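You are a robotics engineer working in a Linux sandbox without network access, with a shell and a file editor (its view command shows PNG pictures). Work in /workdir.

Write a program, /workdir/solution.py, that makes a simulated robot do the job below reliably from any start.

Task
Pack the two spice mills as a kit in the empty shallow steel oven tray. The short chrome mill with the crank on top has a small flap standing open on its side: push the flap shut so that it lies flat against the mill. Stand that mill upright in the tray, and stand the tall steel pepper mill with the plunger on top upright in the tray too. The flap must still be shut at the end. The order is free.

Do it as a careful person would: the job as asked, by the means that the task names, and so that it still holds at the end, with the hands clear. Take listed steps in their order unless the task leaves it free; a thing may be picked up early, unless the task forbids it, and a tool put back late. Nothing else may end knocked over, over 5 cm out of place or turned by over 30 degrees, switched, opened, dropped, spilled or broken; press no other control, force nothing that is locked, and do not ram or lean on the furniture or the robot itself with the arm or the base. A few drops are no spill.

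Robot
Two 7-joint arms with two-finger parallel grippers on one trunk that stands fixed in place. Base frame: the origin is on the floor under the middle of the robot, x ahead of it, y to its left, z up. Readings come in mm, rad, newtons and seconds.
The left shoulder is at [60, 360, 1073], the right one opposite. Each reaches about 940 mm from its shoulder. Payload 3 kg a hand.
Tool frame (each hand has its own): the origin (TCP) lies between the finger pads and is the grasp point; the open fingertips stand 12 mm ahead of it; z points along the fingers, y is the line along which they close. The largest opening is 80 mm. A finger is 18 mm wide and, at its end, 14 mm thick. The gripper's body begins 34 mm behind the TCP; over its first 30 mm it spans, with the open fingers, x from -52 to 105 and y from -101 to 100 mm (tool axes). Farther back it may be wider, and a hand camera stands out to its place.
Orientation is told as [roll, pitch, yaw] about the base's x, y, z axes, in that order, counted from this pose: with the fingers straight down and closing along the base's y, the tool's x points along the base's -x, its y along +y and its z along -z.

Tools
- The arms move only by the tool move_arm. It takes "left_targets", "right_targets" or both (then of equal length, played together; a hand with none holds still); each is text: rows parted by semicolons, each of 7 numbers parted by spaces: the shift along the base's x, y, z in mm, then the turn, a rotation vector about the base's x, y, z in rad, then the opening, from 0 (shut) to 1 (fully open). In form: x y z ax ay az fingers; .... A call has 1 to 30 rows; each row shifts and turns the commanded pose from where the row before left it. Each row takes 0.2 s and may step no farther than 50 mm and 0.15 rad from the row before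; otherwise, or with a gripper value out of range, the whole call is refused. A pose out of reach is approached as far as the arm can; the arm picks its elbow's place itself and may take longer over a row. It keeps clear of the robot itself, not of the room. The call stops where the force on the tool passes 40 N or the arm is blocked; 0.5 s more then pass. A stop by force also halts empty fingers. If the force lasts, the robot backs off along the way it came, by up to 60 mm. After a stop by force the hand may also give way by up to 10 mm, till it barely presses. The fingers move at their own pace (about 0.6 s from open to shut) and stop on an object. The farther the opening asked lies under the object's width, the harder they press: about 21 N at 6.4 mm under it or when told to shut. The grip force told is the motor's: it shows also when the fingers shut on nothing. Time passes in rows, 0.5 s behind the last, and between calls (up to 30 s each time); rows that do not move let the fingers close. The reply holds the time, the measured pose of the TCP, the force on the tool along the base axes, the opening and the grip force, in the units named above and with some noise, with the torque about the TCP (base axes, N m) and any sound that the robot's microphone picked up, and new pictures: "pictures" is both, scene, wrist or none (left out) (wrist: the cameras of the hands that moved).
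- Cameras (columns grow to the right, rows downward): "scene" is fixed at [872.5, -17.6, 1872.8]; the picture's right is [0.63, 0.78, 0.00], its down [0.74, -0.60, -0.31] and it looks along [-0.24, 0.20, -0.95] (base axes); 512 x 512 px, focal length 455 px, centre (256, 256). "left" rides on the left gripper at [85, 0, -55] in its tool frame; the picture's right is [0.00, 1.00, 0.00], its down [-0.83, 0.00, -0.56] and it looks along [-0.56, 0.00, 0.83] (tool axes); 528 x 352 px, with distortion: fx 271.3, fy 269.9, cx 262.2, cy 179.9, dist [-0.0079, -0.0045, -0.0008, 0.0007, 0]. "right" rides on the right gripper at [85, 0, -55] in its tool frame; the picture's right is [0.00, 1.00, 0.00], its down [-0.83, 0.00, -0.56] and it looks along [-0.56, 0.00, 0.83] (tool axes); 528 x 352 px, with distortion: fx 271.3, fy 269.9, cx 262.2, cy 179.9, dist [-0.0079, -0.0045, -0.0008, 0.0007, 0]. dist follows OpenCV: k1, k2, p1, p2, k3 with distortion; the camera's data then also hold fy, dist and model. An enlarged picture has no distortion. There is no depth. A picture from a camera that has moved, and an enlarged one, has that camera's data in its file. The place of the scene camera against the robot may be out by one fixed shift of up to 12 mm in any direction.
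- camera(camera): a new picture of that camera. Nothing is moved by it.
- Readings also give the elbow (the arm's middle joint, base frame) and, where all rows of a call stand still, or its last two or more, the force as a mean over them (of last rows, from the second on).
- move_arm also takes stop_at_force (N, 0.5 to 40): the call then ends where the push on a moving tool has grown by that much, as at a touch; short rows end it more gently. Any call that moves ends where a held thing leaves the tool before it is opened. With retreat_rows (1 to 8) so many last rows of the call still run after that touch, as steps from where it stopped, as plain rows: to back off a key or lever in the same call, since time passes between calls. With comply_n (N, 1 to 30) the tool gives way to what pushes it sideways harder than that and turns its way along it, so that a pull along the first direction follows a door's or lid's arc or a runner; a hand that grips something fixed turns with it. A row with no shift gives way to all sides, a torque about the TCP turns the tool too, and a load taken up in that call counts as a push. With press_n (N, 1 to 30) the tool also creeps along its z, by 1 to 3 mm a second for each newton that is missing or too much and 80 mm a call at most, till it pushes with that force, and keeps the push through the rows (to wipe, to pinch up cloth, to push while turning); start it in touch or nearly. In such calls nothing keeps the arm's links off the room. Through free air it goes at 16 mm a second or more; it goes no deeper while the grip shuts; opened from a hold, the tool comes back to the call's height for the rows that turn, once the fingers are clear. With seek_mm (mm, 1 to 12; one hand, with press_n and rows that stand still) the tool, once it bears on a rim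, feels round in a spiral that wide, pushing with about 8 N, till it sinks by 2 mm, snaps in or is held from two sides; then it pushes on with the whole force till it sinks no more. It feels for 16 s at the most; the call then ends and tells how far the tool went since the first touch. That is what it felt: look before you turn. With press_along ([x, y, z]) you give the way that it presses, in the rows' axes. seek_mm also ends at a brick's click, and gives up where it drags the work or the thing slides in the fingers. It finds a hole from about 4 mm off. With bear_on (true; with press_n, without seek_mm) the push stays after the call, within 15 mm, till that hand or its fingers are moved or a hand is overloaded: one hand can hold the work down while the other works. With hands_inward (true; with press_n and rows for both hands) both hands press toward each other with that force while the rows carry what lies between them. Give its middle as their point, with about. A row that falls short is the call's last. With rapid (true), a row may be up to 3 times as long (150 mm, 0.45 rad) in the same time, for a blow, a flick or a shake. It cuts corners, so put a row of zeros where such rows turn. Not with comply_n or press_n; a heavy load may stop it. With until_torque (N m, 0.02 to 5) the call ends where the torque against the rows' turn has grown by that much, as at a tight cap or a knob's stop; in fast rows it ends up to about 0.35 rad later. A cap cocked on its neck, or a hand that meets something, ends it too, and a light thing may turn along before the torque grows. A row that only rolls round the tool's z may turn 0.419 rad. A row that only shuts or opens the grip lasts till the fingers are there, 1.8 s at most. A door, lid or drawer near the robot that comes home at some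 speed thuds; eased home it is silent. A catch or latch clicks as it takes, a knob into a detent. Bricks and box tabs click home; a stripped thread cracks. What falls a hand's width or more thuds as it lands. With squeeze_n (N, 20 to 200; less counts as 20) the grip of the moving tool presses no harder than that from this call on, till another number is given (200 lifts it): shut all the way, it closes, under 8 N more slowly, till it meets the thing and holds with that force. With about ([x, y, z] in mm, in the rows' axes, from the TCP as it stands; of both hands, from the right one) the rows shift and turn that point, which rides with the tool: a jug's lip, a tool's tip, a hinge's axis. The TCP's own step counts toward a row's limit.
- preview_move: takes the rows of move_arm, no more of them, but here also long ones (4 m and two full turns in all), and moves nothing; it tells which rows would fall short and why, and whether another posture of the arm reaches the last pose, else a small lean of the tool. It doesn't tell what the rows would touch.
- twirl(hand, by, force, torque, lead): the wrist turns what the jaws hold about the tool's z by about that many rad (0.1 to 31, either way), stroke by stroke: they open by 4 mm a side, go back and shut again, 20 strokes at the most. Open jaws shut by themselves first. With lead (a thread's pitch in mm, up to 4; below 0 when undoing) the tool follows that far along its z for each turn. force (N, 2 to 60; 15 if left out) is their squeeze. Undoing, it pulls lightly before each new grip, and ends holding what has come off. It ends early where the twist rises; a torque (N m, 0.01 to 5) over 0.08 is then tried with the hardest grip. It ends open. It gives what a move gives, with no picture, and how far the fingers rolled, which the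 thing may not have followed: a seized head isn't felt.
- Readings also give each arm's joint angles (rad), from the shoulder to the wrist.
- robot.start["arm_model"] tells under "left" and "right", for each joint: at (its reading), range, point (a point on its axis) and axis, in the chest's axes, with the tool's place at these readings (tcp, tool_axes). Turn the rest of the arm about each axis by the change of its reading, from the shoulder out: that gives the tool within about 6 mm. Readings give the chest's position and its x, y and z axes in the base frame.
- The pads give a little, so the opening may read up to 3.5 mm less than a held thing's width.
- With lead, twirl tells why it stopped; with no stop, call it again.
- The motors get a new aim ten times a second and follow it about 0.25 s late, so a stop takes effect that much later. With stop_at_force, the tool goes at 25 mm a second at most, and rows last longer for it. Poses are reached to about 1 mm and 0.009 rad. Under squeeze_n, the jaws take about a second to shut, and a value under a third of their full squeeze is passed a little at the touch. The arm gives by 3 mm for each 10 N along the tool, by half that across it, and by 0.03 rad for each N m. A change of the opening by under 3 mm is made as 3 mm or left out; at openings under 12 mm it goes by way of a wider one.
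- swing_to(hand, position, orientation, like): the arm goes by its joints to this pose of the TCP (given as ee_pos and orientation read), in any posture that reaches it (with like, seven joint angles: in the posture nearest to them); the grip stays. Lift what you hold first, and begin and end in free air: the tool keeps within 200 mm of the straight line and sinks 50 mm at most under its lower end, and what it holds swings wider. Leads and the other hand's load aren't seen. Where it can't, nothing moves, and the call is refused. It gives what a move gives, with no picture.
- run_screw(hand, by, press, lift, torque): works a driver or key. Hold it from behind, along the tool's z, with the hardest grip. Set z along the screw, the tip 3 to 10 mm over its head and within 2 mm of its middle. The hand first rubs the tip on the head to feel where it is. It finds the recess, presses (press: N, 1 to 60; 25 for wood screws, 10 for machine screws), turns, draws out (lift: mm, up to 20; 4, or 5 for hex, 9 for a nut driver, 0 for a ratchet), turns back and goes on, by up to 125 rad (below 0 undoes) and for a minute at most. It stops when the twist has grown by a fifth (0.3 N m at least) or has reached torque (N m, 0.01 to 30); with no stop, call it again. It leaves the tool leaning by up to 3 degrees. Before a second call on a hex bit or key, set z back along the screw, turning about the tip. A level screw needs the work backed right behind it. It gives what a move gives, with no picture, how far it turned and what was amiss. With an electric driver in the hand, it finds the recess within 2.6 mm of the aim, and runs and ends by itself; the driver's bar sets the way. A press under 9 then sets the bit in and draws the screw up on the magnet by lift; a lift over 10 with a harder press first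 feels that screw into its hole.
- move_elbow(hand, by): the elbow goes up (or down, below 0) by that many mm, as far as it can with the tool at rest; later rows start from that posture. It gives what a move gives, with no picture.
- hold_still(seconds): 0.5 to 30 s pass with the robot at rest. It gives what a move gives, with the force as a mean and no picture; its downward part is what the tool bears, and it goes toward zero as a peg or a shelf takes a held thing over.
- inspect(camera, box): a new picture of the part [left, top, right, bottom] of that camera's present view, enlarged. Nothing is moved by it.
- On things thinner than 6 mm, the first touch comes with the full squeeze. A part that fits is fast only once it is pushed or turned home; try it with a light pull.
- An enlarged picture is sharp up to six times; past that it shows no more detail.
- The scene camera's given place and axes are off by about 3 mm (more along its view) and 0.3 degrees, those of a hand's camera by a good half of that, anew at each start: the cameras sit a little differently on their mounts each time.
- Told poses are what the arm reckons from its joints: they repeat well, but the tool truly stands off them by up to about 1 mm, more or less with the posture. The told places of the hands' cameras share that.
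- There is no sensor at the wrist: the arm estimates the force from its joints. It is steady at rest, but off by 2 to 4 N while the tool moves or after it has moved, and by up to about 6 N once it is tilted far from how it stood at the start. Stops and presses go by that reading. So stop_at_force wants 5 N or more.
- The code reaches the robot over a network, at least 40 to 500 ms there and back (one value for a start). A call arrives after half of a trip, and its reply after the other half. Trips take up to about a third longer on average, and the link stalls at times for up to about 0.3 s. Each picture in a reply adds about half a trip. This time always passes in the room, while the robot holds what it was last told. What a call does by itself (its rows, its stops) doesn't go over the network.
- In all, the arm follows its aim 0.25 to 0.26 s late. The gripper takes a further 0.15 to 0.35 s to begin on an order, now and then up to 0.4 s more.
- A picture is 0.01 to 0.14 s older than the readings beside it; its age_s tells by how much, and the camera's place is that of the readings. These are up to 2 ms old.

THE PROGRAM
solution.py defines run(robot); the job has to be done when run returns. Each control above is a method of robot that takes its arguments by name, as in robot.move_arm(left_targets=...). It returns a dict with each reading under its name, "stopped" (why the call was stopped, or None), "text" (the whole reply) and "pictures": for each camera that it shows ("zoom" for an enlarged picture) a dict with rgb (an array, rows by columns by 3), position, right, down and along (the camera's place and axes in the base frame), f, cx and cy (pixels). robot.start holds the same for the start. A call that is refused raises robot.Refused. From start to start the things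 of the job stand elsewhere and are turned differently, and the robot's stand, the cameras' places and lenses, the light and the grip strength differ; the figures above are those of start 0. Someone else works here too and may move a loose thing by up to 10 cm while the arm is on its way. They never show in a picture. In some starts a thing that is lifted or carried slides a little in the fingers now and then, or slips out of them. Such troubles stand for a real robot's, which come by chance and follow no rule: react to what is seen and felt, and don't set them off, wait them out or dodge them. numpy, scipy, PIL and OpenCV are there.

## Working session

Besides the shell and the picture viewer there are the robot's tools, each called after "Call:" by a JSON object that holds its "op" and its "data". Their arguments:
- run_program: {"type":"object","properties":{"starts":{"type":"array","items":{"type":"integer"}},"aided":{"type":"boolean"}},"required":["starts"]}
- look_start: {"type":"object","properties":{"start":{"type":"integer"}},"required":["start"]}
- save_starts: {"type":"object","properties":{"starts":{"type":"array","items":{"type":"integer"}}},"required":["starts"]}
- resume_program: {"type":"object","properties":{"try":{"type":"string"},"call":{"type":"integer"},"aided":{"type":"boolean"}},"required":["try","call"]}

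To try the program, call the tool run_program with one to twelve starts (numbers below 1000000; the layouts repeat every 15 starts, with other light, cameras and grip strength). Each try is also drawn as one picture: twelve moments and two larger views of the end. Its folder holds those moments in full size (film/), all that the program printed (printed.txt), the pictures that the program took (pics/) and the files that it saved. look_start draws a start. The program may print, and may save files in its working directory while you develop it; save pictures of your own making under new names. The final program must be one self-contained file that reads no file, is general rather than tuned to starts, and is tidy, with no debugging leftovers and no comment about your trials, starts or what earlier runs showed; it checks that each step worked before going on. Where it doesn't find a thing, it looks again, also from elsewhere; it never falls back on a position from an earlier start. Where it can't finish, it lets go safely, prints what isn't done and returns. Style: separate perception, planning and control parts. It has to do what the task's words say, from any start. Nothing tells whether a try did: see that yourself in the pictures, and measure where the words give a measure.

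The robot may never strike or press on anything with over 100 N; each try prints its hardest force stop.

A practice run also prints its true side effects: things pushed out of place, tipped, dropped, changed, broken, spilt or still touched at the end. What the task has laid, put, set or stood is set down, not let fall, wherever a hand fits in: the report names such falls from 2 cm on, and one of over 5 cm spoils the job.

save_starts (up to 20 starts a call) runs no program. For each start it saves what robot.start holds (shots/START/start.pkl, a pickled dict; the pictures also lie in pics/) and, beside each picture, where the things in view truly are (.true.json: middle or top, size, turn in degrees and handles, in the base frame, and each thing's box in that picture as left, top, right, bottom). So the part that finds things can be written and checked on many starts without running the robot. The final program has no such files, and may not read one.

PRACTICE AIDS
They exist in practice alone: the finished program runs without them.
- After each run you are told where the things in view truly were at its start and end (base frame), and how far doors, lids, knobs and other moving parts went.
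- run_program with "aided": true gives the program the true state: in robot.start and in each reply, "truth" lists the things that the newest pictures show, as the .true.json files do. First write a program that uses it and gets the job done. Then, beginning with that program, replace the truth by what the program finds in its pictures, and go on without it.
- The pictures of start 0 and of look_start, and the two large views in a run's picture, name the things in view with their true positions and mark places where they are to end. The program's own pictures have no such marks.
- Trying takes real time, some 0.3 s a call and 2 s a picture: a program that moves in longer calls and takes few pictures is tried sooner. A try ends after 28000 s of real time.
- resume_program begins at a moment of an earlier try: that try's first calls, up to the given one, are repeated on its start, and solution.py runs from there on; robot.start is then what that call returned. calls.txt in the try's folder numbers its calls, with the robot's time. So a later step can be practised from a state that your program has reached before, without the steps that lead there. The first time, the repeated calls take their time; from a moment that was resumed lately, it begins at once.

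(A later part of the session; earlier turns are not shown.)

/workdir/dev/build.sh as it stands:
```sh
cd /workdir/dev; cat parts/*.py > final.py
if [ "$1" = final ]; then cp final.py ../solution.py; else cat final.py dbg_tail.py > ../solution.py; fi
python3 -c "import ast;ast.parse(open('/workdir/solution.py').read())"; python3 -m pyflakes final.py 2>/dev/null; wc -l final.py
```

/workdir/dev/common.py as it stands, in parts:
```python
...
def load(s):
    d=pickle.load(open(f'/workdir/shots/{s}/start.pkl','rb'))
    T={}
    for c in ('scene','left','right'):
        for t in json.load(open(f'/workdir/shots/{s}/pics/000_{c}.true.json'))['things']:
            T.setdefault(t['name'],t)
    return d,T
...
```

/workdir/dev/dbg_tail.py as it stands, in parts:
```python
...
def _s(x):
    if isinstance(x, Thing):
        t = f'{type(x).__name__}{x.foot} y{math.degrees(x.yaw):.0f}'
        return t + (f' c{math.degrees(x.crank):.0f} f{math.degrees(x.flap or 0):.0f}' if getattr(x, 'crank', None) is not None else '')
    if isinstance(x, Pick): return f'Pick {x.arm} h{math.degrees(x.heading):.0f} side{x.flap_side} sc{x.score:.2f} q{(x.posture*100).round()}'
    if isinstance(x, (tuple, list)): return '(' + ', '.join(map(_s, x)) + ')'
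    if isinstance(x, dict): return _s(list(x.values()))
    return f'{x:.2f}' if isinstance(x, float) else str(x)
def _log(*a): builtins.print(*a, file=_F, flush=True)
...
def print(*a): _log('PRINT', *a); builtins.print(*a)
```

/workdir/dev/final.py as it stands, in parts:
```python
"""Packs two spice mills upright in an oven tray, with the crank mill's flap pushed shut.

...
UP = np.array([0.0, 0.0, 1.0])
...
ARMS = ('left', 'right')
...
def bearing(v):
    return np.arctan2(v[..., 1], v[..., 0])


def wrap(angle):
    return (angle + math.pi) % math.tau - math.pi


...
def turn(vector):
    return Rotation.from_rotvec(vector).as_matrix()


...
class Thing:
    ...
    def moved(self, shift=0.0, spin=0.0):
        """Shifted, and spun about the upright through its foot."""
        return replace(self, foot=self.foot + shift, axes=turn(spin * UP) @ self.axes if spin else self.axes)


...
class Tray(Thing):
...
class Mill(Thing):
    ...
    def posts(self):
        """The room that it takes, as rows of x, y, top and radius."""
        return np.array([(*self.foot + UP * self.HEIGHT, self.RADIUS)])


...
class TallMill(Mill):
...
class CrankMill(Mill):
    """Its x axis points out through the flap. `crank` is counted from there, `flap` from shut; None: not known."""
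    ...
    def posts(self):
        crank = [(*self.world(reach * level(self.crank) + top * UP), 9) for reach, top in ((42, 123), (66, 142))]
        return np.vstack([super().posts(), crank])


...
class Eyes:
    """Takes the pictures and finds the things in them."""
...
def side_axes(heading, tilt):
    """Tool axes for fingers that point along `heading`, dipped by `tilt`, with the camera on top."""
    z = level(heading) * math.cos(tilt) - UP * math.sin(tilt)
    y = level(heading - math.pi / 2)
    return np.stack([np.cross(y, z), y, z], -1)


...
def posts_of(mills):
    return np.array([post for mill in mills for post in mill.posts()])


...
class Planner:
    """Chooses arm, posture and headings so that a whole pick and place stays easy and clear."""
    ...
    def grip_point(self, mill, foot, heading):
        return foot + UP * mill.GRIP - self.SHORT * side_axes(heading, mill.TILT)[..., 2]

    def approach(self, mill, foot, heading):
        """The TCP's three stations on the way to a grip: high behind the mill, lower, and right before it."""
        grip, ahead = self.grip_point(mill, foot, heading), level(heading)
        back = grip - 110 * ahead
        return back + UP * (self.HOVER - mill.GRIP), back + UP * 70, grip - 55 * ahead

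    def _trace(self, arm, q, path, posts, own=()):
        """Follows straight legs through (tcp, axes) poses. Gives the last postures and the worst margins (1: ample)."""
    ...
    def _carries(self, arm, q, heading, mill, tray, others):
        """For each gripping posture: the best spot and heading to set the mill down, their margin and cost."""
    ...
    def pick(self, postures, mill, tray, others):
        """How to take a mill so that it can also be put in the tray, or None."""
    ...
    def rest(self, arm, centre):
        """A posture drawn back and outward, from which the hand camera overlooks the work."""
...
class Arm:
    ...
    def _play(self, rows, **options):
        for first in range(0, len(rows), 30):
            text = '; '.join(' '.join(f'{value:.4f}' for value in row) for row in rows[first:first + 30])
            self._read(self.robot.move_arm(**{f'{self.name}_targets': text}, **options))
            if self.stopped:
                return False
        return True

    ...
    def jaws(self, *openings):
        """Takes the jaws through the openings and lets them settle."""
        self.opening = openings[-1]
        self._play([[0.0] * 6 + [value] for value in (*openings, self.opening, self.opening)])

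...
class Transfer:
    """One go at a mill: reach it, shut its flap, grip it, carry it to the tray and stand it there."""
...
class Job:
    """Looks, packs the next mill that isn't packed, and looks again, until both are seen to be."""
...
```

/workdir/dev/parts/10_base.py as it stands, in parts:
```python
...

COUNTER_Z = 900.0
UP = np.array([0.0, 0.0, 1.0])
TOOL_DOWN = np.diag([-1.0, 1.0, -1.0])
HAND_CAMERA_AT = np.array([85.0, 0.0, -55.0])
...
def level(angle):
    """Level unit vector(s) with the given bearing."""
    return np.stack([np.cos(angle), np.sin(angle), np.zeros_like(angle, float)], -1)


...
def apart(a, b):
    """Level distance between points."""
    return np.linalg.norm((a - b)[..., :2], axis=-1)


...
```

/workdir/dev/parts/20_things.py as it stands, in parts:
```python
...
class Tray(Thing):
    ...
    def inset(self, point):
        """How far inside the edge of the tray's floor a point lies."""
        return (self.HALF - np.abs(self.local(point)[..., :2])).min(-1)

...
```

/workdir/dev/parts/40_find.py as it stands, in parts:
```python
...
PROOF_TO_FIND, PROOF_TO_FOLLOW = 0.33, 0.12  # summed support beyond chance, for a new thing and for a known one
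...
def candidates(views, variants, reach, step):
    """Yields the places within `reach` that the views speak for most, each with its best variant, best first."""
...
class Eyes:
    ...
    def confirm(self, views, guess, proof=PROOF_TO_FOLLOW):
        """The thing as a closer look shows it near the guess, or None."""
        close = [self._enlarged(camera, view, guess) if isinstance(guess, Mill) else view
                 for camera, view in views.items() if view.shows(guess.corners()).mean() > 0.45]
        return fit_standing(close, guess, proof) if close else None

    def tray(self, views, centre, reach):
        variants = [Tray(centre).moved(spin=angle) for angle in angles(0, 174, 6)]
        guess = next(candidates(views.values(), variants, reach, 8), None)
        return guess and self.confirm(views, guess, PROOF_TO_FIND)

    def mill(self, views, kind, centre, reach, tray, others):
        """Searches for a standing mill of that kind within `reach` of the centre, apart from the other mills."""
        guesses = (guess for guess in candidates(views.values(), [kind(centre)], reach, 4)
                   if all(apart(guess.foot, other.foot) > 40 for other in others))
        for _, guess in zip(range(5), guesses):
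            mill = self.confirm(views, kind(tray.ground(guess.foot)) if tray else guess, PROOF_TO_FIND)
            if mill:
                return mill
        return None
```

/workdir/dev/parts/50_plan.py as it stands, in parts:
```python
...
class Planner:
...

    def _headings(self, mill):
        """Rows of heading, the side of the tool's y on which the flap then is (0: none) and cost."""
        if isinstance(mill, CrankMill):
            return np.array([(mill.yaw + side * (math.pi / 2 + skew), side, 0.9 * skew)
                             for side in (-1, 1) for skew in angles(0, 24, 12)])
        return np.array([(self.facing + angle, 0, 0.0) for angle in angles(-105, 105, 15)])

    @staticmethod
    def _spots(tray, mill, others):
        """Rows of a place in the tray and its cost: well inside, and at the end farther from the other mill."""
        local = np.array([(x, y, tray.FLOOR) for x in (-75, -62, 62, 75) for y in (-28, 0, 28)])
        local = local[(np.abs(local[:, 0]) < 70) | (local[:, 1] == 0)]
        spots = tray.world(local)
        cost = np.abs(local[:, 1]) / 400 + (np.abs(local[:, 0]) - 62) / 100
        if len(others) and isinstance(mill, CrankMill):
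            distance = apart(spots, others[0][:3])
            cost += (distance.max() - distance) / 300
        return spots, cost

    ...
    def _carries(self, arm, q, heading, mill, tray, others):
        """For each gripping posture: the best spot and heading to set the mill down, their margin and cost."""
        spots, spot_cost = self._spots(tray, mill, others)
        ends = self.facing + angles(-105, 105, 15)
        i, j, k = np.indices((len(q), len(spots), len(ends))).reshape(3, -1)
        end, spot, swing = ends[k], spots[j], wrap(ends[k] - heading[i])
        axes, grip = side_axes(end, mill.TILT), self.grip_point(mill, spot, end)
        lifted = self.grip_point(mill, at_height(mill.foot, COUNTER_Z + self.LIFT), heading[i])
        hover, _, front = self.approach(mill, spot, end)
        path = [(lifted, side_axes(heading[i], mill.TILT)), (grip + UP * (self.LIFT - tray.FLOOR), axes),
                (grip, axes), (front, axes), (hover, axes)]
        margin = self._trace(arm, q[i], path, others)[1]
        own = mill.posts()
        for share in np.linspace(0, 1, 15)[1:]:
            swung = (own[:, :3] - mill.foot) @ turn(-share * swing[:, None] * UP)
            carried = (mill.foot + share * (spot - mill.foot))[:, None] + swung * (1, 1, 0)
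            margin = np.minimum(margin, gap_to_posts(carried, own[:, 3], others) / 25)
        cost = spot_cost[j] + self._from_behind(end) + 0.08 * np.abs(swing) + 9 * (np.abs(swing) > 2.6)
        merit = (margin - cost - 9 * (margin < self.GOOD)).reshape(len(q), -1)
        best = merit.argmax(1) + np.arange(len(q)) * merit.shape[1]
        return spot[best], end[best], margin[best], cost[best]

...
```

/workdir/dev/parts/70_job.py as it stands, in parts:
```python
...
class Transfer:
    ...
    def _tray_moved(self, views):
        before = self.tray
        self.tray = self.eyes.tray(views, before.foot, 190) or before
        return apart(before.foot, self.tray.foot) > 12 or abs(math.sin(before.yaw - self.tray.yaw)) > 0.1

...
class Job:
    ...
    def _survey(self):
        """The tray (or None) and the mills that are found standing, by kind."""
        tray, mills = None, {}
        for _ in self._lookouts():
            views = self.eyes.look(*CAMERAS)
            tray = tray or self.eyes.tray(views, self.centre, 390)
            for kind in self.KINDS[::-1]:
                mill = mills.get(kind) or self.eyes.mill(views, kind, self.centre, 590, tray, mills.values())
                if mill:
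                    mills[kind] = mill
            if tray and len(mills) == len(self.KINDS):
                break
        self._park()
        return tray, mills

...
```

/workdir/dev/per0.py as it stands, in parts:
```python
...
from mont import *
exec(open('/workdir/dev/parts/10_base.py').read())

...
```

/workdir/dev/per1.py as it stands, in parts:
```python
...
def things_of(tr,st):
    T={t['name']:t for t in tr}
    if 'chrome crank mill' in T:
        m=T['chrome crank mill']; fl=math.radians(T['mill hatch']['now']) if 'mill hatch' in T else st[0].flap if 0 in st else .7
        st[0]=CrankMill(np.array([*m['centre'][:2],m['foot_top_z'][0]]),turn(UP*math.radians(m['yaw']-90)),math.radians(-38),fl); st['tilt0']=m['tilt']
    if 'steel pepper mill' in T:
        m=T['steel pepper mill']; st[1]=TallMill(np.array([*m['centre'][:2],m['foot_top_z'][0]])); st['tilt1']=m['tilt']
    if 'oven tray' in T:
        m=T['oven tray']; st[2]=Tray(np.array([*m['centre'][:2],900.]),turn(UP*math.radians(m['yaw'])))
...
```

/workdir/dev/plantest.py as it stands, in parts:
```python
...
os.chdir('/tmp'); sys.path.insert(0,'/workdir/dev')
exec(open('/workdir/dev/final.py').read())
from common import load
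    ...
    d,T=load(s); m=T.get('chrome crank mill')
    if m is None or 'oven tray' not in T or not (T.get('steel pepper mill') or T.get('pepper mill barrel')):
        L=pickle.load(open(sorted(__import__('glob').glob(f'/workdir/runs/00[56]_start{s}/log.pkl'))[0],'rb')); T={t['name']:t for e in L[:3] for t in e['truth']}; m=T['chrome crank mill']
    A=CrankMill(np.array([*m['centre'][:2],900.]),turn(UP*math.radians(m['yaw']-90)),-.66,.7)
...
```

View /workdir/runs/009_start27/film.png

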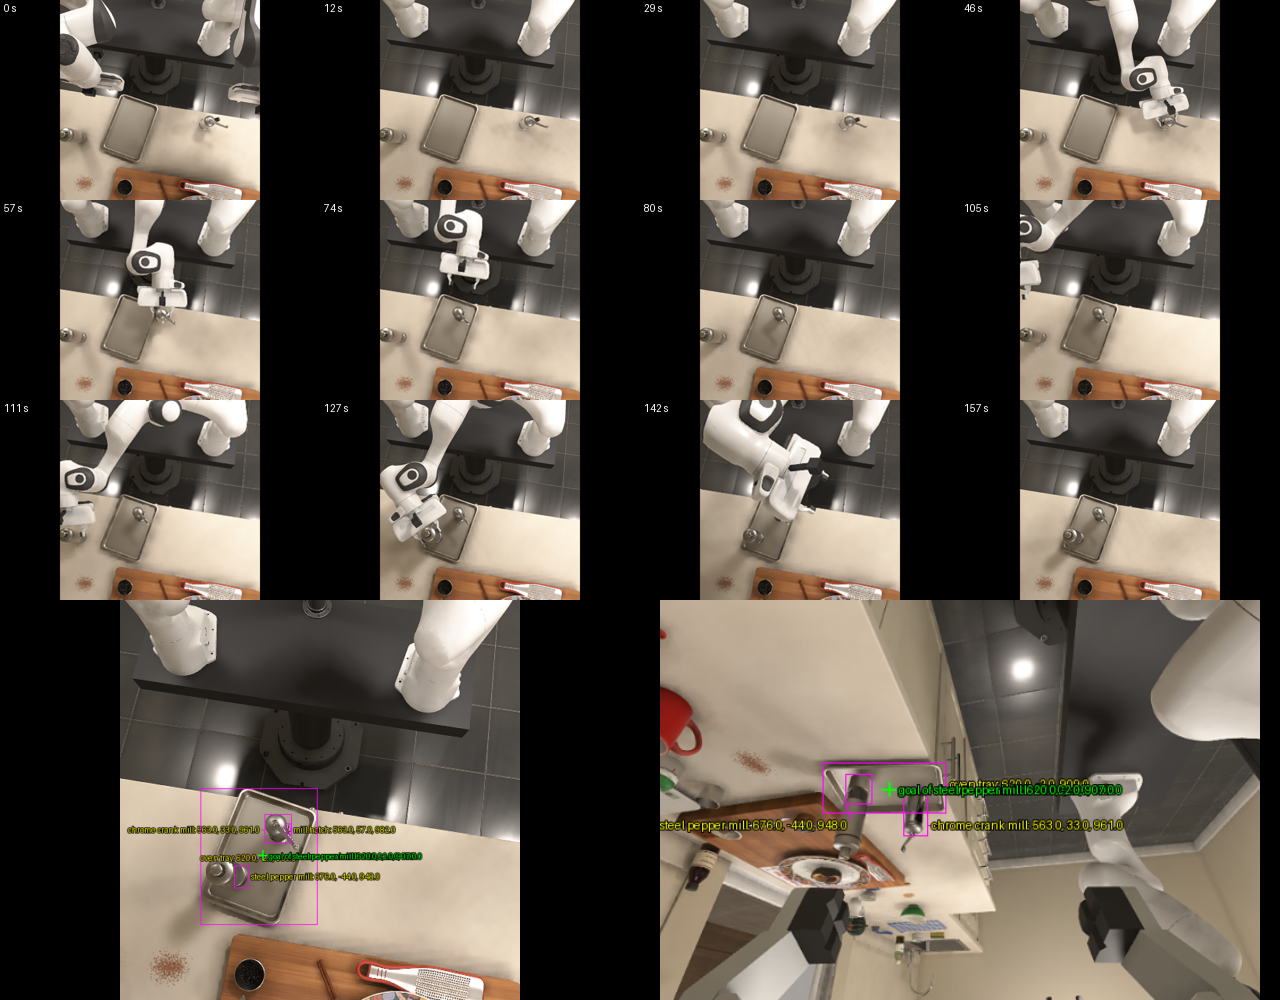

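```bash
cd /workdir/dev; python3 - <<'E'
def sub(f,a,b):
    s=open(f).read(); assert s.count(a)==1,(f,a,s.count(a)); open(f,'w').write(s.replace(a,b))
f='parts/50_plan.py'
sub(f,'''    @staticmethod
    def _spots(tray, mill, others):
        """Rows of a place in the tray and its cost: well inside, and at the end farther from the other mill."""
''','''    def _spots(self, tray, others):
        """Places well inside the tray and their costs: the way is to stay free for a mill that is yet to come."""
''')
sub(f,'''        if len(others) and isinstance(mill, CrankMill):
            distance = apart(spots, others[0][:3])
''','''        if len(others) and tray.inset(others[0, :3]) < 0:
            distance = apart(spots, others[0, :3] - 300 * level(self.facing))
''')
sub(f,'self._spots(tray, mill, others)','self._spots(tray, others)')
f='parts/40_find.py'
sub(f,'''    def tray(self, views, centre, reach):''','''    def tray(self, views, centre, reach, proof):''')
sub(f,'return guess and self.confirm(views, guess, PROOF_TO_FIND)','return guess and self.confirm(views, guess, proof)')
sub(f,'''apart from the other mills."""
        guesses = (guess for guess in candidates(views.values(), [kind(centre)], reach, 4)
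                   if all(''','''apart from robot and other mills."""
        guesses = (guess for guess in candidates(views.values(), [kind(centre)], reach, 4)
                   if apart(guess.foot, 0) > ROBOT_RADIUS and all(''')
sub('parts/10_base.py','COUNTER_Z = 900.0\n','COUNTER_Z = 900.0\nROBOT_RADIUS = 380.0\n')
f='parts/70_job.py'
sub(f,'before.foot, 190)','before.foot, 190, PROOF_TO_FOLLOW)')
sub(f,'self.centre, 390)','self.centre, 390, PROOF_TO_FIND)')
E
bash build.sh; python3 plantest.py
```

```text
1035 final.py
 0 | l h  35 s 1 m0.97 -> [-62.   0.] h  30 m0.96 sc 0.28 2s | r h  30 s 0 m1.00 -> [ 62. -28.] h  45 m1.00 sc 0.07 8s
 1 | r h   9 s 1 m1.00 -> [-62. -28.] h   0 m0.99 sc 0.17 6s | r h -15 s 0 m1.00 -> [62. 28.] h  15 m1.00 sc 0.16 6s
 2 | r h  36 s-1 m1.00 -> [-62.  -0.] h   0 m1.00 sc 0.02 3s | r h  60 s 0 m1.00 -> [62.  0.] h  60 m1.00 sc 0.19 6s
 3 | l h  43 s 1 m1.00 -> [-62.   0.] h  45 m1.00 sc 0.21 2s | r h -15 s 0 m1.00 -> [ 62. -28.] h   0 m1.00 sc 0.21 5s
 4 | l h  50 s-1 m1.00 -> [ 62. -28.] h  30 m1.00 sc 0.28 5s | r h -15 s 0 m1.00 -> [-62.  28.] h   0 m1.00 sc 0.16 7s
 5 | l h -56 s-1 m1.00 -> [62. -0.] h -45 m1.00 sc 0.22 4s | r h -15 s 0 m1.00 -> [-62.   0.] h   0 m1.00 sc 0.20 4s
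 6 | l h -64 s-1 m1.00 -> [62.  0.] h -60 m1.00 sc 0.10 2s | r h -15 s 0 m1.00 -> [-62.  28.] h   0 m1.00 sc 0.11 7s
 7 | l h -33 s 1 m1.00 -> [62.  0.] h -60 m1.00 sc 0.18 3s | l h  15 s 0 m1.00 -> [-62.  -0.] h  15 m1.00 sc 0.12 7s
 8 | l h -49 s-1 m1.00 -> [-62.  -0.] h -45 m1.00 sc 0.12 4s | r h -15 s 0 m1.00 -> [62.  0.] h -15 m1.00 sc 0.25 11s
 9 | l h  37 s 1 m0.97 -> [-62.   0.] h  30 m1.00 sc 0.31 5s | r h  60 s 0 m1.00 -> [62. -0.] h  90 m1.00 sc 0.10 6s
10 | l h -40 s-1 m0.84 -> [-62.  28.] h -45 m1.00 sc 0.13 3s | r h -15 s 0 m1.00 -> [ 62. -28.] h   0 m1.00 sc 0.21 8s
11 | l h -66 s 1 m1.00 -> [ 62. -28.] h -90 m0.91 sc 0.16 3s | l h  30 s 0 m1.00 -> [-62.   0.] h  30 m1.00 sc 0.33 9s
12 | r h  24 s-1 m1.00 -> [-62. -28.] h  15 m1.00 sc 0.03 4s | r h -15 s 0 m1.00 -> [62.  0.] h -15 m1.00 sc 0.29 5s
13 | l h -88 s-1 m1.00 -> [-62.  -0.] h -90 m1.00 sc 0.09 3s | r h -15 s 0 m1.00 -> [62.  0.] h   0 m1.00 sc 0.25 8s
14 | l h  57 s-1 m1.00 -> [62.  0.] h  45 m1.00 sc 0.20 3s | r h -15 s 0 m1.00 -> [-62.  28.] h   0 m0.98 sc 0.17 6s
[0.98812077 0.17689712] [0.84208957 0.0193696 ]
```

```bash
cd /workdir; for d in runs/009*; do echo ${d#runs/} $(grep -m1 SURVEY $d/dbg.txt | cut -c8-); done; ls runs/009_start20; grep -c . runs/009_start20/calls.txt
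```

```text
009_start20 (Tray[752.7 34.6 900. ] y79, (TallMill[ 801.7 -263.8 900. ] y0, CrankMill[674.6 386.5 900. ] y37 c-38 f40)) [10.2s]
009_start21 (Tray[727.3 147. 900. ] y100, (TallMill[ 799. -161.4 900. ] y0, CrankMill[770.3 418.2 900. ] y37 c-38 f40)) [11.7s]
009_start22 (Tray[571.2 -17.3 900. ] y88, (TallMill[ 698.1 -212. 900. ] y0, CrankMill[661. 377.3 900. ] y-124 c-38 f40)) [11.3s]
009_start23 (Tray[673.7 34.9 900. ] y16, (TallMill[ 750.1 -263.2 900. ] y0, CrankMill[756. 227.4 900. ] y44 c-38 f40)) [12.6s]
009_start24 (Tray[659.9 -4.9 900. ] y99, (TallMill[ 755.5 -210.5 900. ] y0, CrankMill[574.9 254.9 900. ] y-54 c-38 f40)) [11.5s]
009_start25 (Tray[637.9 18.3 900. ] y100, (TallMill[ 698. -211.1 900. ] y0, CrankMill[560.3 377.9 900. ] y52 c-38 f40)) [10.9s]
009_start26 (Tray[420.4 429.5 900. ] y119, (TallMill[680.3 309.2 900. ] y0, CrankMill[241.7 775.1 900. ] y-111 c-38 f40)) [11.1s]
009_start27 (Tray[620.7 -3.5 900. ] y170, (TallMill[ 698.1 -210.8 900. ] y0, CrankMill[549.2 331.7 900. ] y114 c-38 f40)) [10.7s]
009_start28 (Tray[686.6 -37.1 900. ] y68, (TallMill[ 749.4 -261.8 900. ] y0, CrankMill[740.8 330.8 900. ] y-2 c-38 f40)) [10.9s]
009_start29 (Tray[670.3 -34.8 900. ] y86, (TallMill[ 753.6 -214. 900. ] y0, CrankMill[682.2 298.6 900. ] y144 c-38 f40)) [11.8s]
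009_start31 (Tray[632.1 -3. 900. ] y168, (TallMill[ 705.3 -261.4 900. ] y0, CrankMill[558.8 191.6 900. ] y-82 c-38 f40)) [10.4s]
009_start32 (Tray[623.8 -24.2 900. ] y-2, (TallMill[ 706.5 -163.4 900. ] y0, CrankMill[546.9 332.8 900. ] y124 c-38 f40)) [11.3s]
calls.txt
dbg.txt
film
film.png
pics
printed.txt
solution.py
142
```

```bash
cd /workdir/dev; cat > inject1.py <<'E'


# DEV ONLY: injected faults
_state = dict(surveys=0, looks=0, legs={})
_sv = Job._survey
def _survey(self):
    tray, mills = _sv(self); _state['surveys'] += 1
    if _state['surveys'] == 1:
        mills[CrankMill] = mills[CrankMill].moved(np.array([-50., 70, 0])); _log('INJECT crank offset')
    if _state['surveys'] == 2:
        tray = tray.moved(np.array([40., -70, 0]), 0.3); mills[TallMill] = mills[TallMill].moved(np.array([-60., 70, 0])); _log('INJECT tray+tall offset')
    return tray, mills
Job._survey = _survey
_ml = Eyes.mill
def _mill(self, views, kind, centre, reach, *a):
    if reach > 500 and kind is CrankMill and _state['surveys'] == 0:
        _state['looks'] += 1
        if _state['looks'] < 5:
            _log('INJECT not found; would be', _s(_ml(self, views, kind, centre, reach, *a))); return None
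    return _ml(self, views, kind, centre, reach, *a)
Eyes.mill = _mill
_ms = Transfer._measure_slide
def _slip(self):
    n = _state['legs'][self.mill.name] = _state['legs'].get(self.mill.name, 0) + 1
    if n == 2:
        _log('INJECT slip'); self.arm._play([[0.] * 6 + [(self.mill.WIDTH + 7) / 80]] * 2); self.arm.jaws(0.0)
    return _ms(self)
Transfer._measure_slide = _slip
E
cat final.py dbg_tail.py inject1.py > ../solution.py
cat > plantest2.py <<'E'
import pickle,time,os,sys
os.chdir('/tmp'); sys.path.insert(0,'/workdir/dev')
exec(open('/workdir/dev/final.py').read())
from common import load
rng=np.random.default_rng(int(sys.argv[1]))
for it in range(int(sys.argv[2])):
    s=it%15; d,T=load(s); m=T.get('chrome crank mill')
    if m is None or 'oven tray' not in T or not (T.get('steel pepper mill') or T.get('pepper mill barrel')):
        L=pickle.load(open(sorted(__import__('glob').glob(f'/workdir/runs/00[56]_start{s}/log.pkl'))[0],'rb')); T={t['name']:t for e in L[:3] for t in e['truth']}; m=T['chrome crank mill']
    b=T.get('steel pepper mill') or T['pepper mill barrel']
    while True:
        J=[rng.uniform(0,1)**.5*100*level(np.array(rng.uniform(0,7))) for _ in range(3)]
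        A=CrankMill(np.array([*m['centre'][:2],900.])+J[0],turn(UP*rng.uniform(0,7)),-.66,.7)
        B=TallMill(np.array([*b['centre'][:2],900.])+J[1])
        tr=Tray(np.array([*T['oven tray']['centre'][:2],900.])+J[2]*.6).moved(spin=rng.uniform(0,7))
        if max(tr.inset(A.foot),tr.inset(B.foot))<-45: break
    P=Planner(d,bearing(tr.foot)); post={n:P.rest(n,tr.foot) for n in ARMS}; out=f'{s:2d} A{A.foot[:2].round()} y{math.degrees(A.yaw):.0f} B{B.foot[:2].round()} T{tr.foot[:2].round()} y{math.degrees(tr.yaw):.0f}'
    for k in (0,1):
        M,O=(A,B) if k==0 else (B,A)
        p=P.pick(post,M,tr,[O])
        if not p: out+=' | NONE'; continue
        ax=side_axes(p.heading,M.TILT); path=[(x[None],ax[None]) for x in (*P.approach(M,M.foot,p.heading),P.grip_point(M,M.foot,p.heading))]
        q,mg=P._trace(p.arm,p.posture[None],path,posts_of([O]),M.posts())
        sp,end,m2,c2=(a[0] for a in P._carries(p.arm,q,np.array([p.heading]),M,tr,posts_of([O])))
        out+=f' | {p.arm[0]} h{math.degrees(wrap(p.heading-P.facing)):4.0f} m{mg[0]:.2f} h{math.degrees(wrap(end-P.facing)):4.0f} m{m2:.2f} sc{p.score:5.2f}'+(' WEAK' if min(mg[0],m2)<.5 else '')
        if k==0: A=replace(A,foot=sp).moved(spin=end-p.heading)
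    print(out,flush=True)
E
OMP_NUM_THREADS=1 nohup python3 plantest2.py 1 90 > pt2.txt 2>&1 &
```

```text
(no output)
```

Call:
{"op": "run_program", "data": {"starts": [20,26,27,28], "aided": true}}

```text
start 20: the program ran to its end; ended at 448 s after 331 calls; force stops 0; side effects: none; picture: runs/010_start20/film.png
truly, at the start (base frame, mm): mill hatch middle [703.0, 411.0, 972.0], turned to 40.0 degrees (shut 0.0, open 40.0); chrome crank mill middle [673.0, 388.0, 957.0], turned 127.0 degrees; oven tray middle [749.0, 36.0, 909.0], turned 79.0 degrees; steel pepper mill middle [800.0, -260.0, 944.0], turned -90.0 degrees; pepper mill plunger middle [800.0, -260.0, 1092.0], slid to -0.0 (shut 0.0, open 16.0); pepper mill barrel middle [800.0, -260.0, 1026.0], turned -90.0 degrees; mill crank middle [708.0, 387.0, 1023.0], turned to -0.0 degrees (shut 0.0, open 360.0); steel vanilla cup middle [965.0, -18.0, 953.0], turned -90.0 degrees
truly, at the end (base frame, mm): mill hatch middle [776.0, 108.0, 982.0], turned to 0.0 degrees (shut 0.0, open 40.0); chrome crank mill middle [759.0, 90.0, 961.0], turned 137.0 degrees; oven tray middle [749.0, 36.0, 909.0], turned 80.0 degrees; steel pepper mill middle [715.0, -22.0, 948.0], turned -72.0 degrees
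truly, parts that move: mill hatch turns from 0 (shut) to 40 (open) degrees: 40 at the start, -0 to 40 on the way, 0 at the end; pepper mill plunger slides from 0 (shut) to 16 (open) mm: -0 at the start, -0 to -0 on the way, -0 at the end; mill crank turns from 0 (shut) to 360 (open) degrees: -0 at the start, -0.6 to -0 on the way, -0.6 at the end; dial turns from 0 (shut) to 355 (open) degrees: 0 at the start, 0 to 0 on the way, 0 at the end
crank mill: it is not where it was seen; looking again.
crank mill: the other mill was moved; looking again.
crank mill: it does not sit well in the fingers; looking again.
tall pepper mill: it does not sit well in the fingers; looking again.
Done: both mills stand in the tray, the flap is shut.

start 26: the program crashed; ended at 56 s after 39 calls; force stops 0; side effects: none; picture: runs/010_start26/film.png
truly, at the start (base frame, mm): mill hatch middle [229.0, 741.0, 972.0], turned to 40.0 degrees (shut 0.0, open 40.0); chrome crank mill middle [242.0, 776.0, 957.0], turned -20.0 degrees; oven tray middle [420.0, 430.0, 909.0], turned 119.0 degrees; steel pepper mill middle [679.0, 311.0, 944.0], turned -45.0 degrees; pepper mill plunger middle [679.0, 311.0, 1092.0], slid to -0.0 (shut 0.0, open 16.0); pepper mill barrel middle [679.0, 311.0, 1026.0], turned -45.0 degrees; mill crank middle [212.0, 758.0, 1023.0], turned to -0.0 degrees (shut 0.0, open 360.0); cinnamon stick middle [506.0, 700.0, 942.0], turned -103.0 degrees; steel vanilla cup middle [624.0, 599.0, 953.0], turned -45.0 degrees; spice grater middle [354.0, 815.0, 947.0], turned -48.0 degrees
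truly, at the end (base frame, mm): mill hatch middle [229.0, 741.0, 972.0], turned to 40.0 degrees (shut 0.0, open 40.0); chrome crank mill middle [242.0, 776.0, 957.0], turned -20.0 degrees; oven tray middle [420.0, 430.0, 909.0], turned 119.0 degrees; steel pepper mill middle [679.0, 311.0, 944.0], turned -45.0 degrees; mill crank middle [212.0, 758.0, 1023.0], turned to -0.0 degrees (shut 0.0, open 360.0)
truly, parts that move: mill hatch turns from 0 (shut) to 40 (open) degrees: 40 at the start, 40 to 40 on the way, 40 at the end; pepper mill plunger slides from 0 (shut) to 16 (open) mm: -0 at the start, -0 to -0 on the way, -0 at the end; mill crank turns from 0 (shut) to 360 (open) degrees: -0 at the start, -0 to -0 on the way, -0 at the end
Traceback (most recent call last):
  File "solution.py", line 1035, in run
    Job(robot).run()
    ~~~~~~~~~~~~~~^^
  File "solution.py", line 966, in run
    tray, mills = self._survey()
                  ~~~~~~~~~~~~^^
  File "solution.py", line 1072, in _survey
    mills[CrankMill] = mills[CrankMill].moved(np.array([-50., 70, 0])); _log('INJECT crank offset')
                       ~~~~~^^^^^^^^^^^
KeyError: <class '<run_path>.CrankMill'>

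start 27: the program ran to its end; ended at 339 s after 291 calls; force stops 0; side effects: none; picture: runs/010_start27/film.png
truly, at the start (base frame, mm): mill hatch middle [536.0, 366.0, 972.0], turned to 40.0 degrees (shut 0.0, open 40.0); chrome crank mill middle [551.0, 332.0, 957.0], turned -156.0 degrees; oven tray middle [620.0, -2.0, 909.0], turned 170.0 degrees; steel pepper mill middle [700.0, -210.0, 944.0], turned -90.0 degrees; mill crank middle [560.0, 366.0, 1023.0], turned to -0.0 degrees (shut 0.0, open 360.0); pepper mill plunger middle [700.0, -210.0, 1092.0], slid to -0.0 (shut 0.0, open 16.0); pepper mill barrel middle [700.0, -210.0, 1026.0], turned -90.0 degrees; spice grater middle [826.0, 375.0, 947.0], turned -93.0 degrees; steel vanilla cup middle [865.0, 32.0, 953.0], turned -90.0 degrees
truly, at the end (base frame, mm): mill hatch middle [536.0, 361.0, 978.0], turned to 0.0 degrees (shut 0.0, open 40.0); chrome crank mill middle [543.0, 337.0, 957.0], turned -164.0 degrees; oven tray middle [620.0, -2.0, 909.0], turned 170.0 degrees; steel pepper mill middle [700.0, -210.0, 944.0], turned -90.0 degrees
truly, parts that move: mill hatch turns from 0 (shut) to 40 (open) degrees: 40 at the start, -0 to 40 on the way, 0 at the end; mill crank turns from 0 (shut) to 360 (open) degrees: -0 at the start, -0 to -0 on the way, 0 at the end; pepper mill plunger slides from 0 (shut) to 16 (open) mm: -0 at the start, -0 to -0 on the way, -0 at the end
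crank mill: it is not where it was seen; looking again.
crank mill: the other mill was moved; looking again.
crank mill: it does not sit well in the fingers; looking again.
crank mill: the way to it is blocked; looking again.
crank mill: the way to it is blocked; looking again.
crank mill: the way to it is blocked; looking again.
crank mill: the way to it is blocked; looking again.
crank mill: the way to it is blocked; looking again.
crank mill: the way to it is blocked; looking again.
Not done: the crank mill is not in the tray; the tall pepper mill is not in the tray

start 28: the program ran to its end; ended at 384 s after 329 calls; force stops 0; side effects: none; picture: runs/010_start28/film.png
truly, at the start (base frame, mm): mill hatch middle [780.0, 329.0, 972.0], turned to 40.0 degrees (shut 0.0, open 40.0); chrome crank mill middle [742.0, 330.0, 957.0], turned 89.0 degrees; oven tray middle [685.0, -35.0, 909.0], turned -112.0 degrees; steel pepper mill middle [750.0, -260.0, 944.0], turned -90.0 degrees; pepper mill plunger middle [750.0, -260.0, 1092.0], slid to -0.0 (shut 0.0, open 16.0); pepper mill barrel middle [750.0, -260.0, 1026.0], turned -90.0 degrees; mill crank middle [769.0, 308.0, 1023.0], turned to -0.0 degrees (shut 0.0, open 360.0); steel vanilla cup middle [915.0, -18.0, 953.0], turned -90.0 degrees; spice grater middle [877.0, 325.0, 947.0], turned -93.0 degrees; cinnamon stick middle [903.0, 137.0, 942.0], turned -148.0 degrees
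truly, at the end (base frame, mm): mill hatch middle [729.0, 22.0, 982.0], turned to 0.0 degrees (shut 0.0, open 40.0); chrome crank mill middle [706.0, 17.0, 961.0], turned 102.0 degrees; oven tray middle [685.0, -35.0, 909.0], turned -112.0 degrees; steel pepper mill middle [663.0, -91.0, 948.0], turned -75.0 degrees
truly, parts that move: mill hatch turns from 0 (shut) to 40 (open) degrees: 40 at the start, -0 to 40 on the way, 0 at the end; pepper mill plunger slides from 0 (shut) to 16 (open) mm: -0 at the start, -0 to -0 on the way, -0 at the end; mill crank turns from 0 (shut) to 360 (open) degrees: -0 at the start, -0 to -0 on the way, 0 at the end; dial turns from 0 (shut) to 355 (open) degrees: 0 at the start, 0 to 0 on the way, 0 at the end
crank mill: it is not where it was seen; looking again.
crank mill: the other mill was moved; looking again.
crank mill: it does not sit well in the fingers; looking again.
crank mill: it does not sit well in the fingers; looking again.
Done: both mills stand in the tray, the flap is shut.
```

```bash
cd /workdir; grep -n "INJECT slip" -B6 -A42 runs/010_start27/dbg.txt | cut -c1-260; echo; grep -i "INJECT not" runs/010_start2[068]/dbg.txt | cut -c1-150
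```

```text
45-    fit [86. 65.] TallMill[ 698.  -213.7  900. ] y0 
46-place ([685.6  11.9 904. ], -0.01) 
47-  right move [ 547.9  331.5 1009.9] err 0.6 gap 47.1  
48-    fit [66.] Head[557.4 330.7 922.8] y116 
49-  held True slide 18 clear 22.8 
50-  right move [547.2 331.4 984.1] err 3.1 gap 46.7  
51:INJECT slip
52-  right jaws 48.3 
53-    fit [49.] Head[555.3 328.1 891.3] y116 
54-  held True slide 23 clear -8.7 
55-  right jaws 80.2 
56-  right move [547.7 331.5 966.4] err 2.1 gap 80.2  
57-  right move [497.6 308.8 966.1] err 0.4 gap 80.2  
58-  right move [ 447.8  286.2 1035.5] err 0.7 gap 80.2  
59-  right move [ 448.4  285.9 1195.4] err 0.8 gap 80.2  
60-PRINT crank mill: it does not sit well in the fingers; looking again.
61-    fit [72. 80. 73.] Tray[620.5  -3.4 900. ] y170 
62-    fit [88. 65. 71.] TallMill[ 698.1 -210.8  900. ] y0 
63-    fit [84. 57. 53.] CrankMill[540.7 337.2 900. ] y106 c-38 f0 
64-SURVEY (Tray[620.5  -3.4 900. ] y170, (TallMill[ 698.1 -210.8  900. ] y0, CrankMill[540.7 337.2 900. ] y106 c-38 f0)) [7.3s]
65-Pick right h16 side-1 sc0.07 q[ -94.  -95.  170.  171.   -6.   35. -203.] [2.4s]
66-    fit [60.] CrankMill[543.7 336.7 900. ] y106 c-38 f0 
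67-    fit [88. 33.] TallMill[ 698.1 -215.   900. ] y0 
68-  right move [ 431.2  314.2 1054.5] err 16.2 gap 80.2  
69-  right move [ 431.5  314.3 1194.7] err 0.4 gap 80.2  
70-PRINT crank mill: the way to it is blocked; looking again.
71-    fit [72. 80. 72.] Tray[620.6  -3.6 900. ] y170 
72-    fit [87. 66. 70.] TallMill[ 698.1 -210.8  900. ] y0 
73-    fit [84. 56. 52.] CrankMill[540.7 337.1 900. ] y106 c-38 f0 
74-SURVEY (Tray[620.6  -3.6 900. ] y170, (TallMill[ 698.1 -210.8  900. ] y0, CrankMill[540.7 337.1 900. ] y106 c-38 f0)) [8.0s]
75-Pick right h16 side-1 sc0.07 q[ -95.  -88.  173.  170.  -23.   35. -192.] [2.2s]
76-    fit [59.] CrankMill[543.7 336.6 900. ] y106 c-38 f0 
77-    fit [88. 32.] TallMill[ 698.1 -215.1  900. ] y0 
78-  right move [ 432.1  313.7 1053.2] err 14.9 gap 80.2  
79-  right move [ 432.2  313.2 1195.6] err 0.8 gap 80.2  
80-PRINT crank mill: the way to it is blocked; looking again.
81-    fit [72. 79. 73.] Tray[620.7  -3.5 900. ] y170 
82-    fit [87. 65. 71.] TallMill[ 698.1 -210.8  900. ] y0 
83-    fit [83. 56. 52.] CrankMill[540.7 337.1 900. ] y106 c-38 f0 
84-SURVEY (Tray[620.7  -3.5 900. ] y170, (TallMill[ 698.1 -210.8  900. ] y0, CrankMill[540.7 337.1 900. ] y106 c-38 f0)) [7.6s]
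85-Pick right h16 side-1 sc0.07 q[ -95.  -88.  174.  170.  -23.   35. -192.] [2.2s]
86-    fit [61.] CrankMill[543.7 336.6 900. ] y106 c-38 f0 
87-    fit [88. 32.] TallMill[ 698.1 -215.1  900. ] y0 
88-  right move [ 431.2  314.4 1054.3] err 16.0 gap 80.2  
89-  right move [ 431.2  314.8 1194.5] err 0.6 gap 80.2  
90-PRINT crank mill: the way to it is blocked; looking again.
91-    fit [72. 80. 71.] Tray[620.6  -3.6 900. ] y170 
92-    fit [87. 65. 70.] TallMill[ 698.1 -210.8  900. ] y0 
93-    fit [82. 57. 50.] CrankMill[540.8 337.1 900. ] y106 c-38 f5 

runs/010_start20/dbg.txt:INJECT not found; would be CrankMill[675.2 386.3 900. ] y37 c-38 f40
runs/010_start20/dbg.txt:INJECT not found; would be CrankMill[674.9 388.1 900. ] y40 c-42 f45
runs/010_start20/dbg.txt:INJECT not found; would be CrankMill[674.2 386.2 900. ] y37 c-38 f40
runs/010_start20/dbg.txt:INJECT not found; would be CrankMill[673.5 386.  900. ] y37 c-38 f40
runs/010_start26/dbg.txt:INJECT not found; would be CrankMill[241.6 775.6 900. ] y-110 c-38 f40
runs/010_start26/dbg.txt:INJECT not found; would be CrankMill[241.7 776.7 900. ] y-110 c-38 f40
runs/010_start26/dbg.txt:INJECT not found; would be CrankMill[244.6 779.5 900. ] y-110 c-38 f40
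runs/010_start28/dbg.txt:INJECT not found; would be CrankMill[740.9 330.9 900. ] y-2 c-38 f40
runs/010_start28/dbg.txt:INJECT not found; would be CrankMill[741.8 332.1 900. ] y-2 c-38 f40
runs/010_start28/dbg.txt:INJECT not found; would be CrankMill[742.8 329.4 900. ] y-2 c-38 f40
runs/010_start28/dbg.txt:INJECT not found; would be CrankMill[740.6 330.3 900. ] y-2 c-38 f40
```

View /workdir/runs/010_start27/film.png

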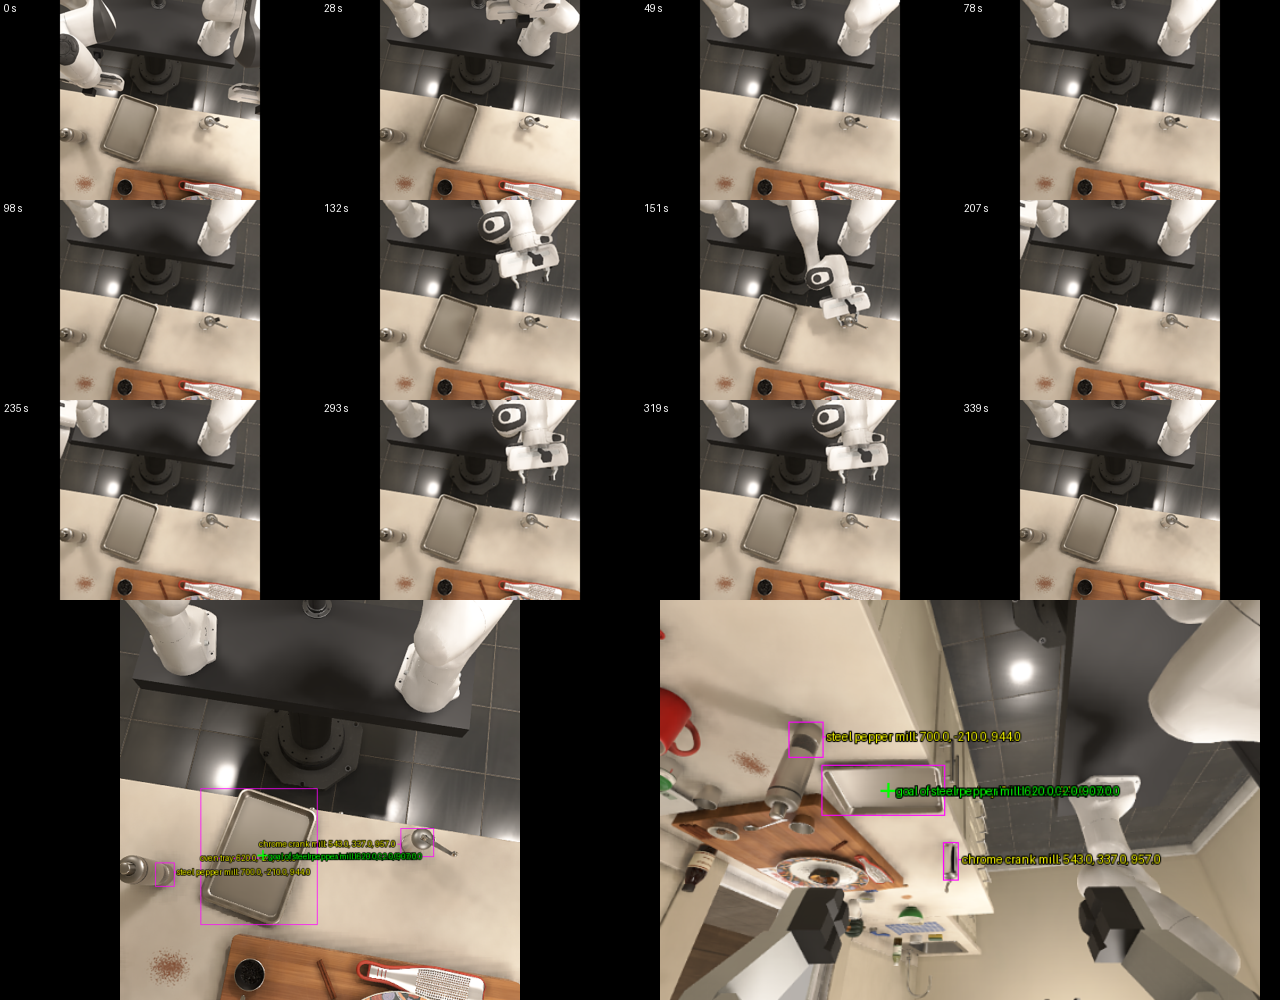

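```bash
cd /workdir; sed -n '151,170p' runs/010_start27/calls.txt | tr '\n' ';'; cp solution.py dev/sol_inject1.py; cat dev/final.py > solution.py; cat >> solution.py <<'E'


def run(robot):
    s = robot.start
    print(s['right_ee_pos'], s['right_joint angles'], s['right_elbow'], s['left_ee_pos'], s['left_elbow'])
    for rows in ('0 0 -50 0 0 0 1;' * 3 + '0 0 -30 0 0 0 1', '-20 0 0 0 0 0 1;' * 5, '0 30 0 0 0 0 1;' * 5):
        print(robot.preview_move(right_targets=rows.rstrip(';'))['text'][:900])
    r = robot.move_arm(right_targets=('0 0 -30 0 0 0 1;' * 5).rstrip(';'))
    print(r['text'][:1500]); print(r.keys())
E
```

```text
151 175.9 s inspect;152 176.1 s inspect;153 181.8 s swing_to;154 184.0 s swing_to;155 184.1 s camera;156 184.3 s inspect;157 184.5 s camera;158 184.8 s camera;159 184.9 s camera;160 185.1 s inspect;161 185.3 s inspect;162 187.2 s move_arm;163 188.8 s move_arm;164 191.1 s swing_to;165 193.3 s swing_to;166 193.4 s camera;167 193.6 s camera;168 193.8 s camera;169 199.3 s inspect;170 199.5 s inspect;
```

Call:
{"op": "resume_program", "data": {"try": "010_start27", "call": 154, "aided": true}}

```text
start 27: the program ran to its end; ended at 187 s after 4 calls; force stops 0; side effects: none; picture: runs/011_start27/film.png
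truly, at the start (base frame, mm): mill hatch middle [536.0, 366.0, 972.0], turned to 40.0 degrees (shut 0.0, open 40.0); chrome crank mill middle [551.0, 332.0, 957.0], turned -156.0 degrees; oven tray middle [620.0, -2.0, 909.0], turned 170.0 degrees; steel pepper mill middle [700.0, -210.0, 944.0], turned -90.0 degrees; mill crank middle [560.0, 366.0, 1023.0], turned to -0.0 degrees (shut 0.0, open 360.0); pepper mill plunger middle [700.0, -210.0, 1092.0], slid to -0.0 (shut 0.0, open 16.0); pepper mill barrel middle [700.0, -210.0, 1026.0], turned -90.0 degrees; spice grater middle [826.0, 375.0, 947.0], turned -93.0 degrees; steel vanilla cup middle [865.0, 32.0, 953.0], turned -90.0 degrees
truly, at the end (base frame, mm): mill hatch middle [536.0, 361.0, 978.0], turned to 0.0 degrees (shut 0.0, open 40.0); chrome crank mill middle [543.0, 337.0, 957.0], turned -164.0 degrees; oven tray middle [620.0, -2.0, 909.0], turned 170.0 degrees; steel pepper mill middle [700.0, -210.0, 944.0], turned -90.0 degrees; mill crank middle [556.0, 370.0, 1023.0], turned to 0.0 degrees (shut 0.0, open 360.0); spice grater middle [826.0, 375.0, 947.0], turned -93.0 degrees; cinnamon stick middle [853.0, 187.0, 942.0], turned -148.0 degrees
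truly, parts that move: mill hatch turns from 0 (shut) to 40 (open) degrees: 40 at the start, -0 to 40 on the way, 0 at the end; mill crank turns from 0 (shut) to 360 (open) degrees: -0 at the start, -0 to -0 on the way, 0 at the end; pepper mill plunger slides from 0 (shut) to 16 (open) mm: -0 at the start, -0 to -0 on the way, -0 at the end
[431.8, 305.6, 1191.5] [-0.939, -0.963, 1.689, 1.705, -0.04, 0.347, -2.047] [-31.0, -98.0, 1244.9] [251.5, 565.9, 1343.7] [-21.1, 261.2, 1374.1]
right hand would fall short: row 3, 4 (row 3: the arm would meet the other arm; short by 5.0 mm and 0.0 rad; no clear posture reaches the last pose from here; it does with the tool turned by [0.087, 0.017, 0.244] rad about the base axes)
every row is in reach
right hand would fall short: row 5 (row 5: the arm is stretched; short by 10.0 mm and 0.0 rad; no clear posture reaches the last pose from here)
time_s: 186.5
left_ee_pos: [251.5, 565.8, 1343.7]
left_orientation: [0.002, -0.311, -1.126]
left_wrist_force: [2.2, -0.2, 0.5]
left_ft_torque: [0.22, 0.04, 0.05]
left_finger_gap: 80.2
left_finger_force: 0.1
left_joint angles: [-0.929, -0.656, -0.066, 1.965, 0.248, 1.979, -2.021]
left_elbow: [-21.1, 261.2, 1374.1]
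right_ee_pos: [431.7, 305.5, 1041.1]
right_orientation: [0.0, 1.223, -2.864]
right_wrist_force: [0.2, 2.3, -4.0]
right_ft_torque: [-0.03, -0.54, -0.08]
right_finger_gap: 80.2
right_finger_force: 0.0
right_joint angles: [-1.014, -1.056, 1.848, 1.789, -0.433, 0.208, -1.538]
right_elbow: [-24.0, -74.9, 1208.9]
right joints allow a turn about the tool's z of: [0.0, -0.349]
chest position: [-0.0, -0.1, 1073.1]
chest axes: [[1.0, 0.0, 0.0], [0.0, 1.0, 0.0001], [0.0, -0.0001, 1.0]]
dict_keys(['stopped', 'text', 'time_s', 'left_ee_pos', 'left_orientation', 'left_wrist_force', 'left_ft_torque', 'left_finger_gap', 'left_finger_force', 'left_joint angles', 'left_elbow', 'right_ee_pos', 'right_orientation', 'right_wrist_force', 'right_ft_torque', 'right_finger_gap', 'right_finger_force', 'right_joint angles', 'right_elbow', "right joints allow a turn about the tool's z of", 'chest position', 'chest axes', 'truth', 'pictures'])
```

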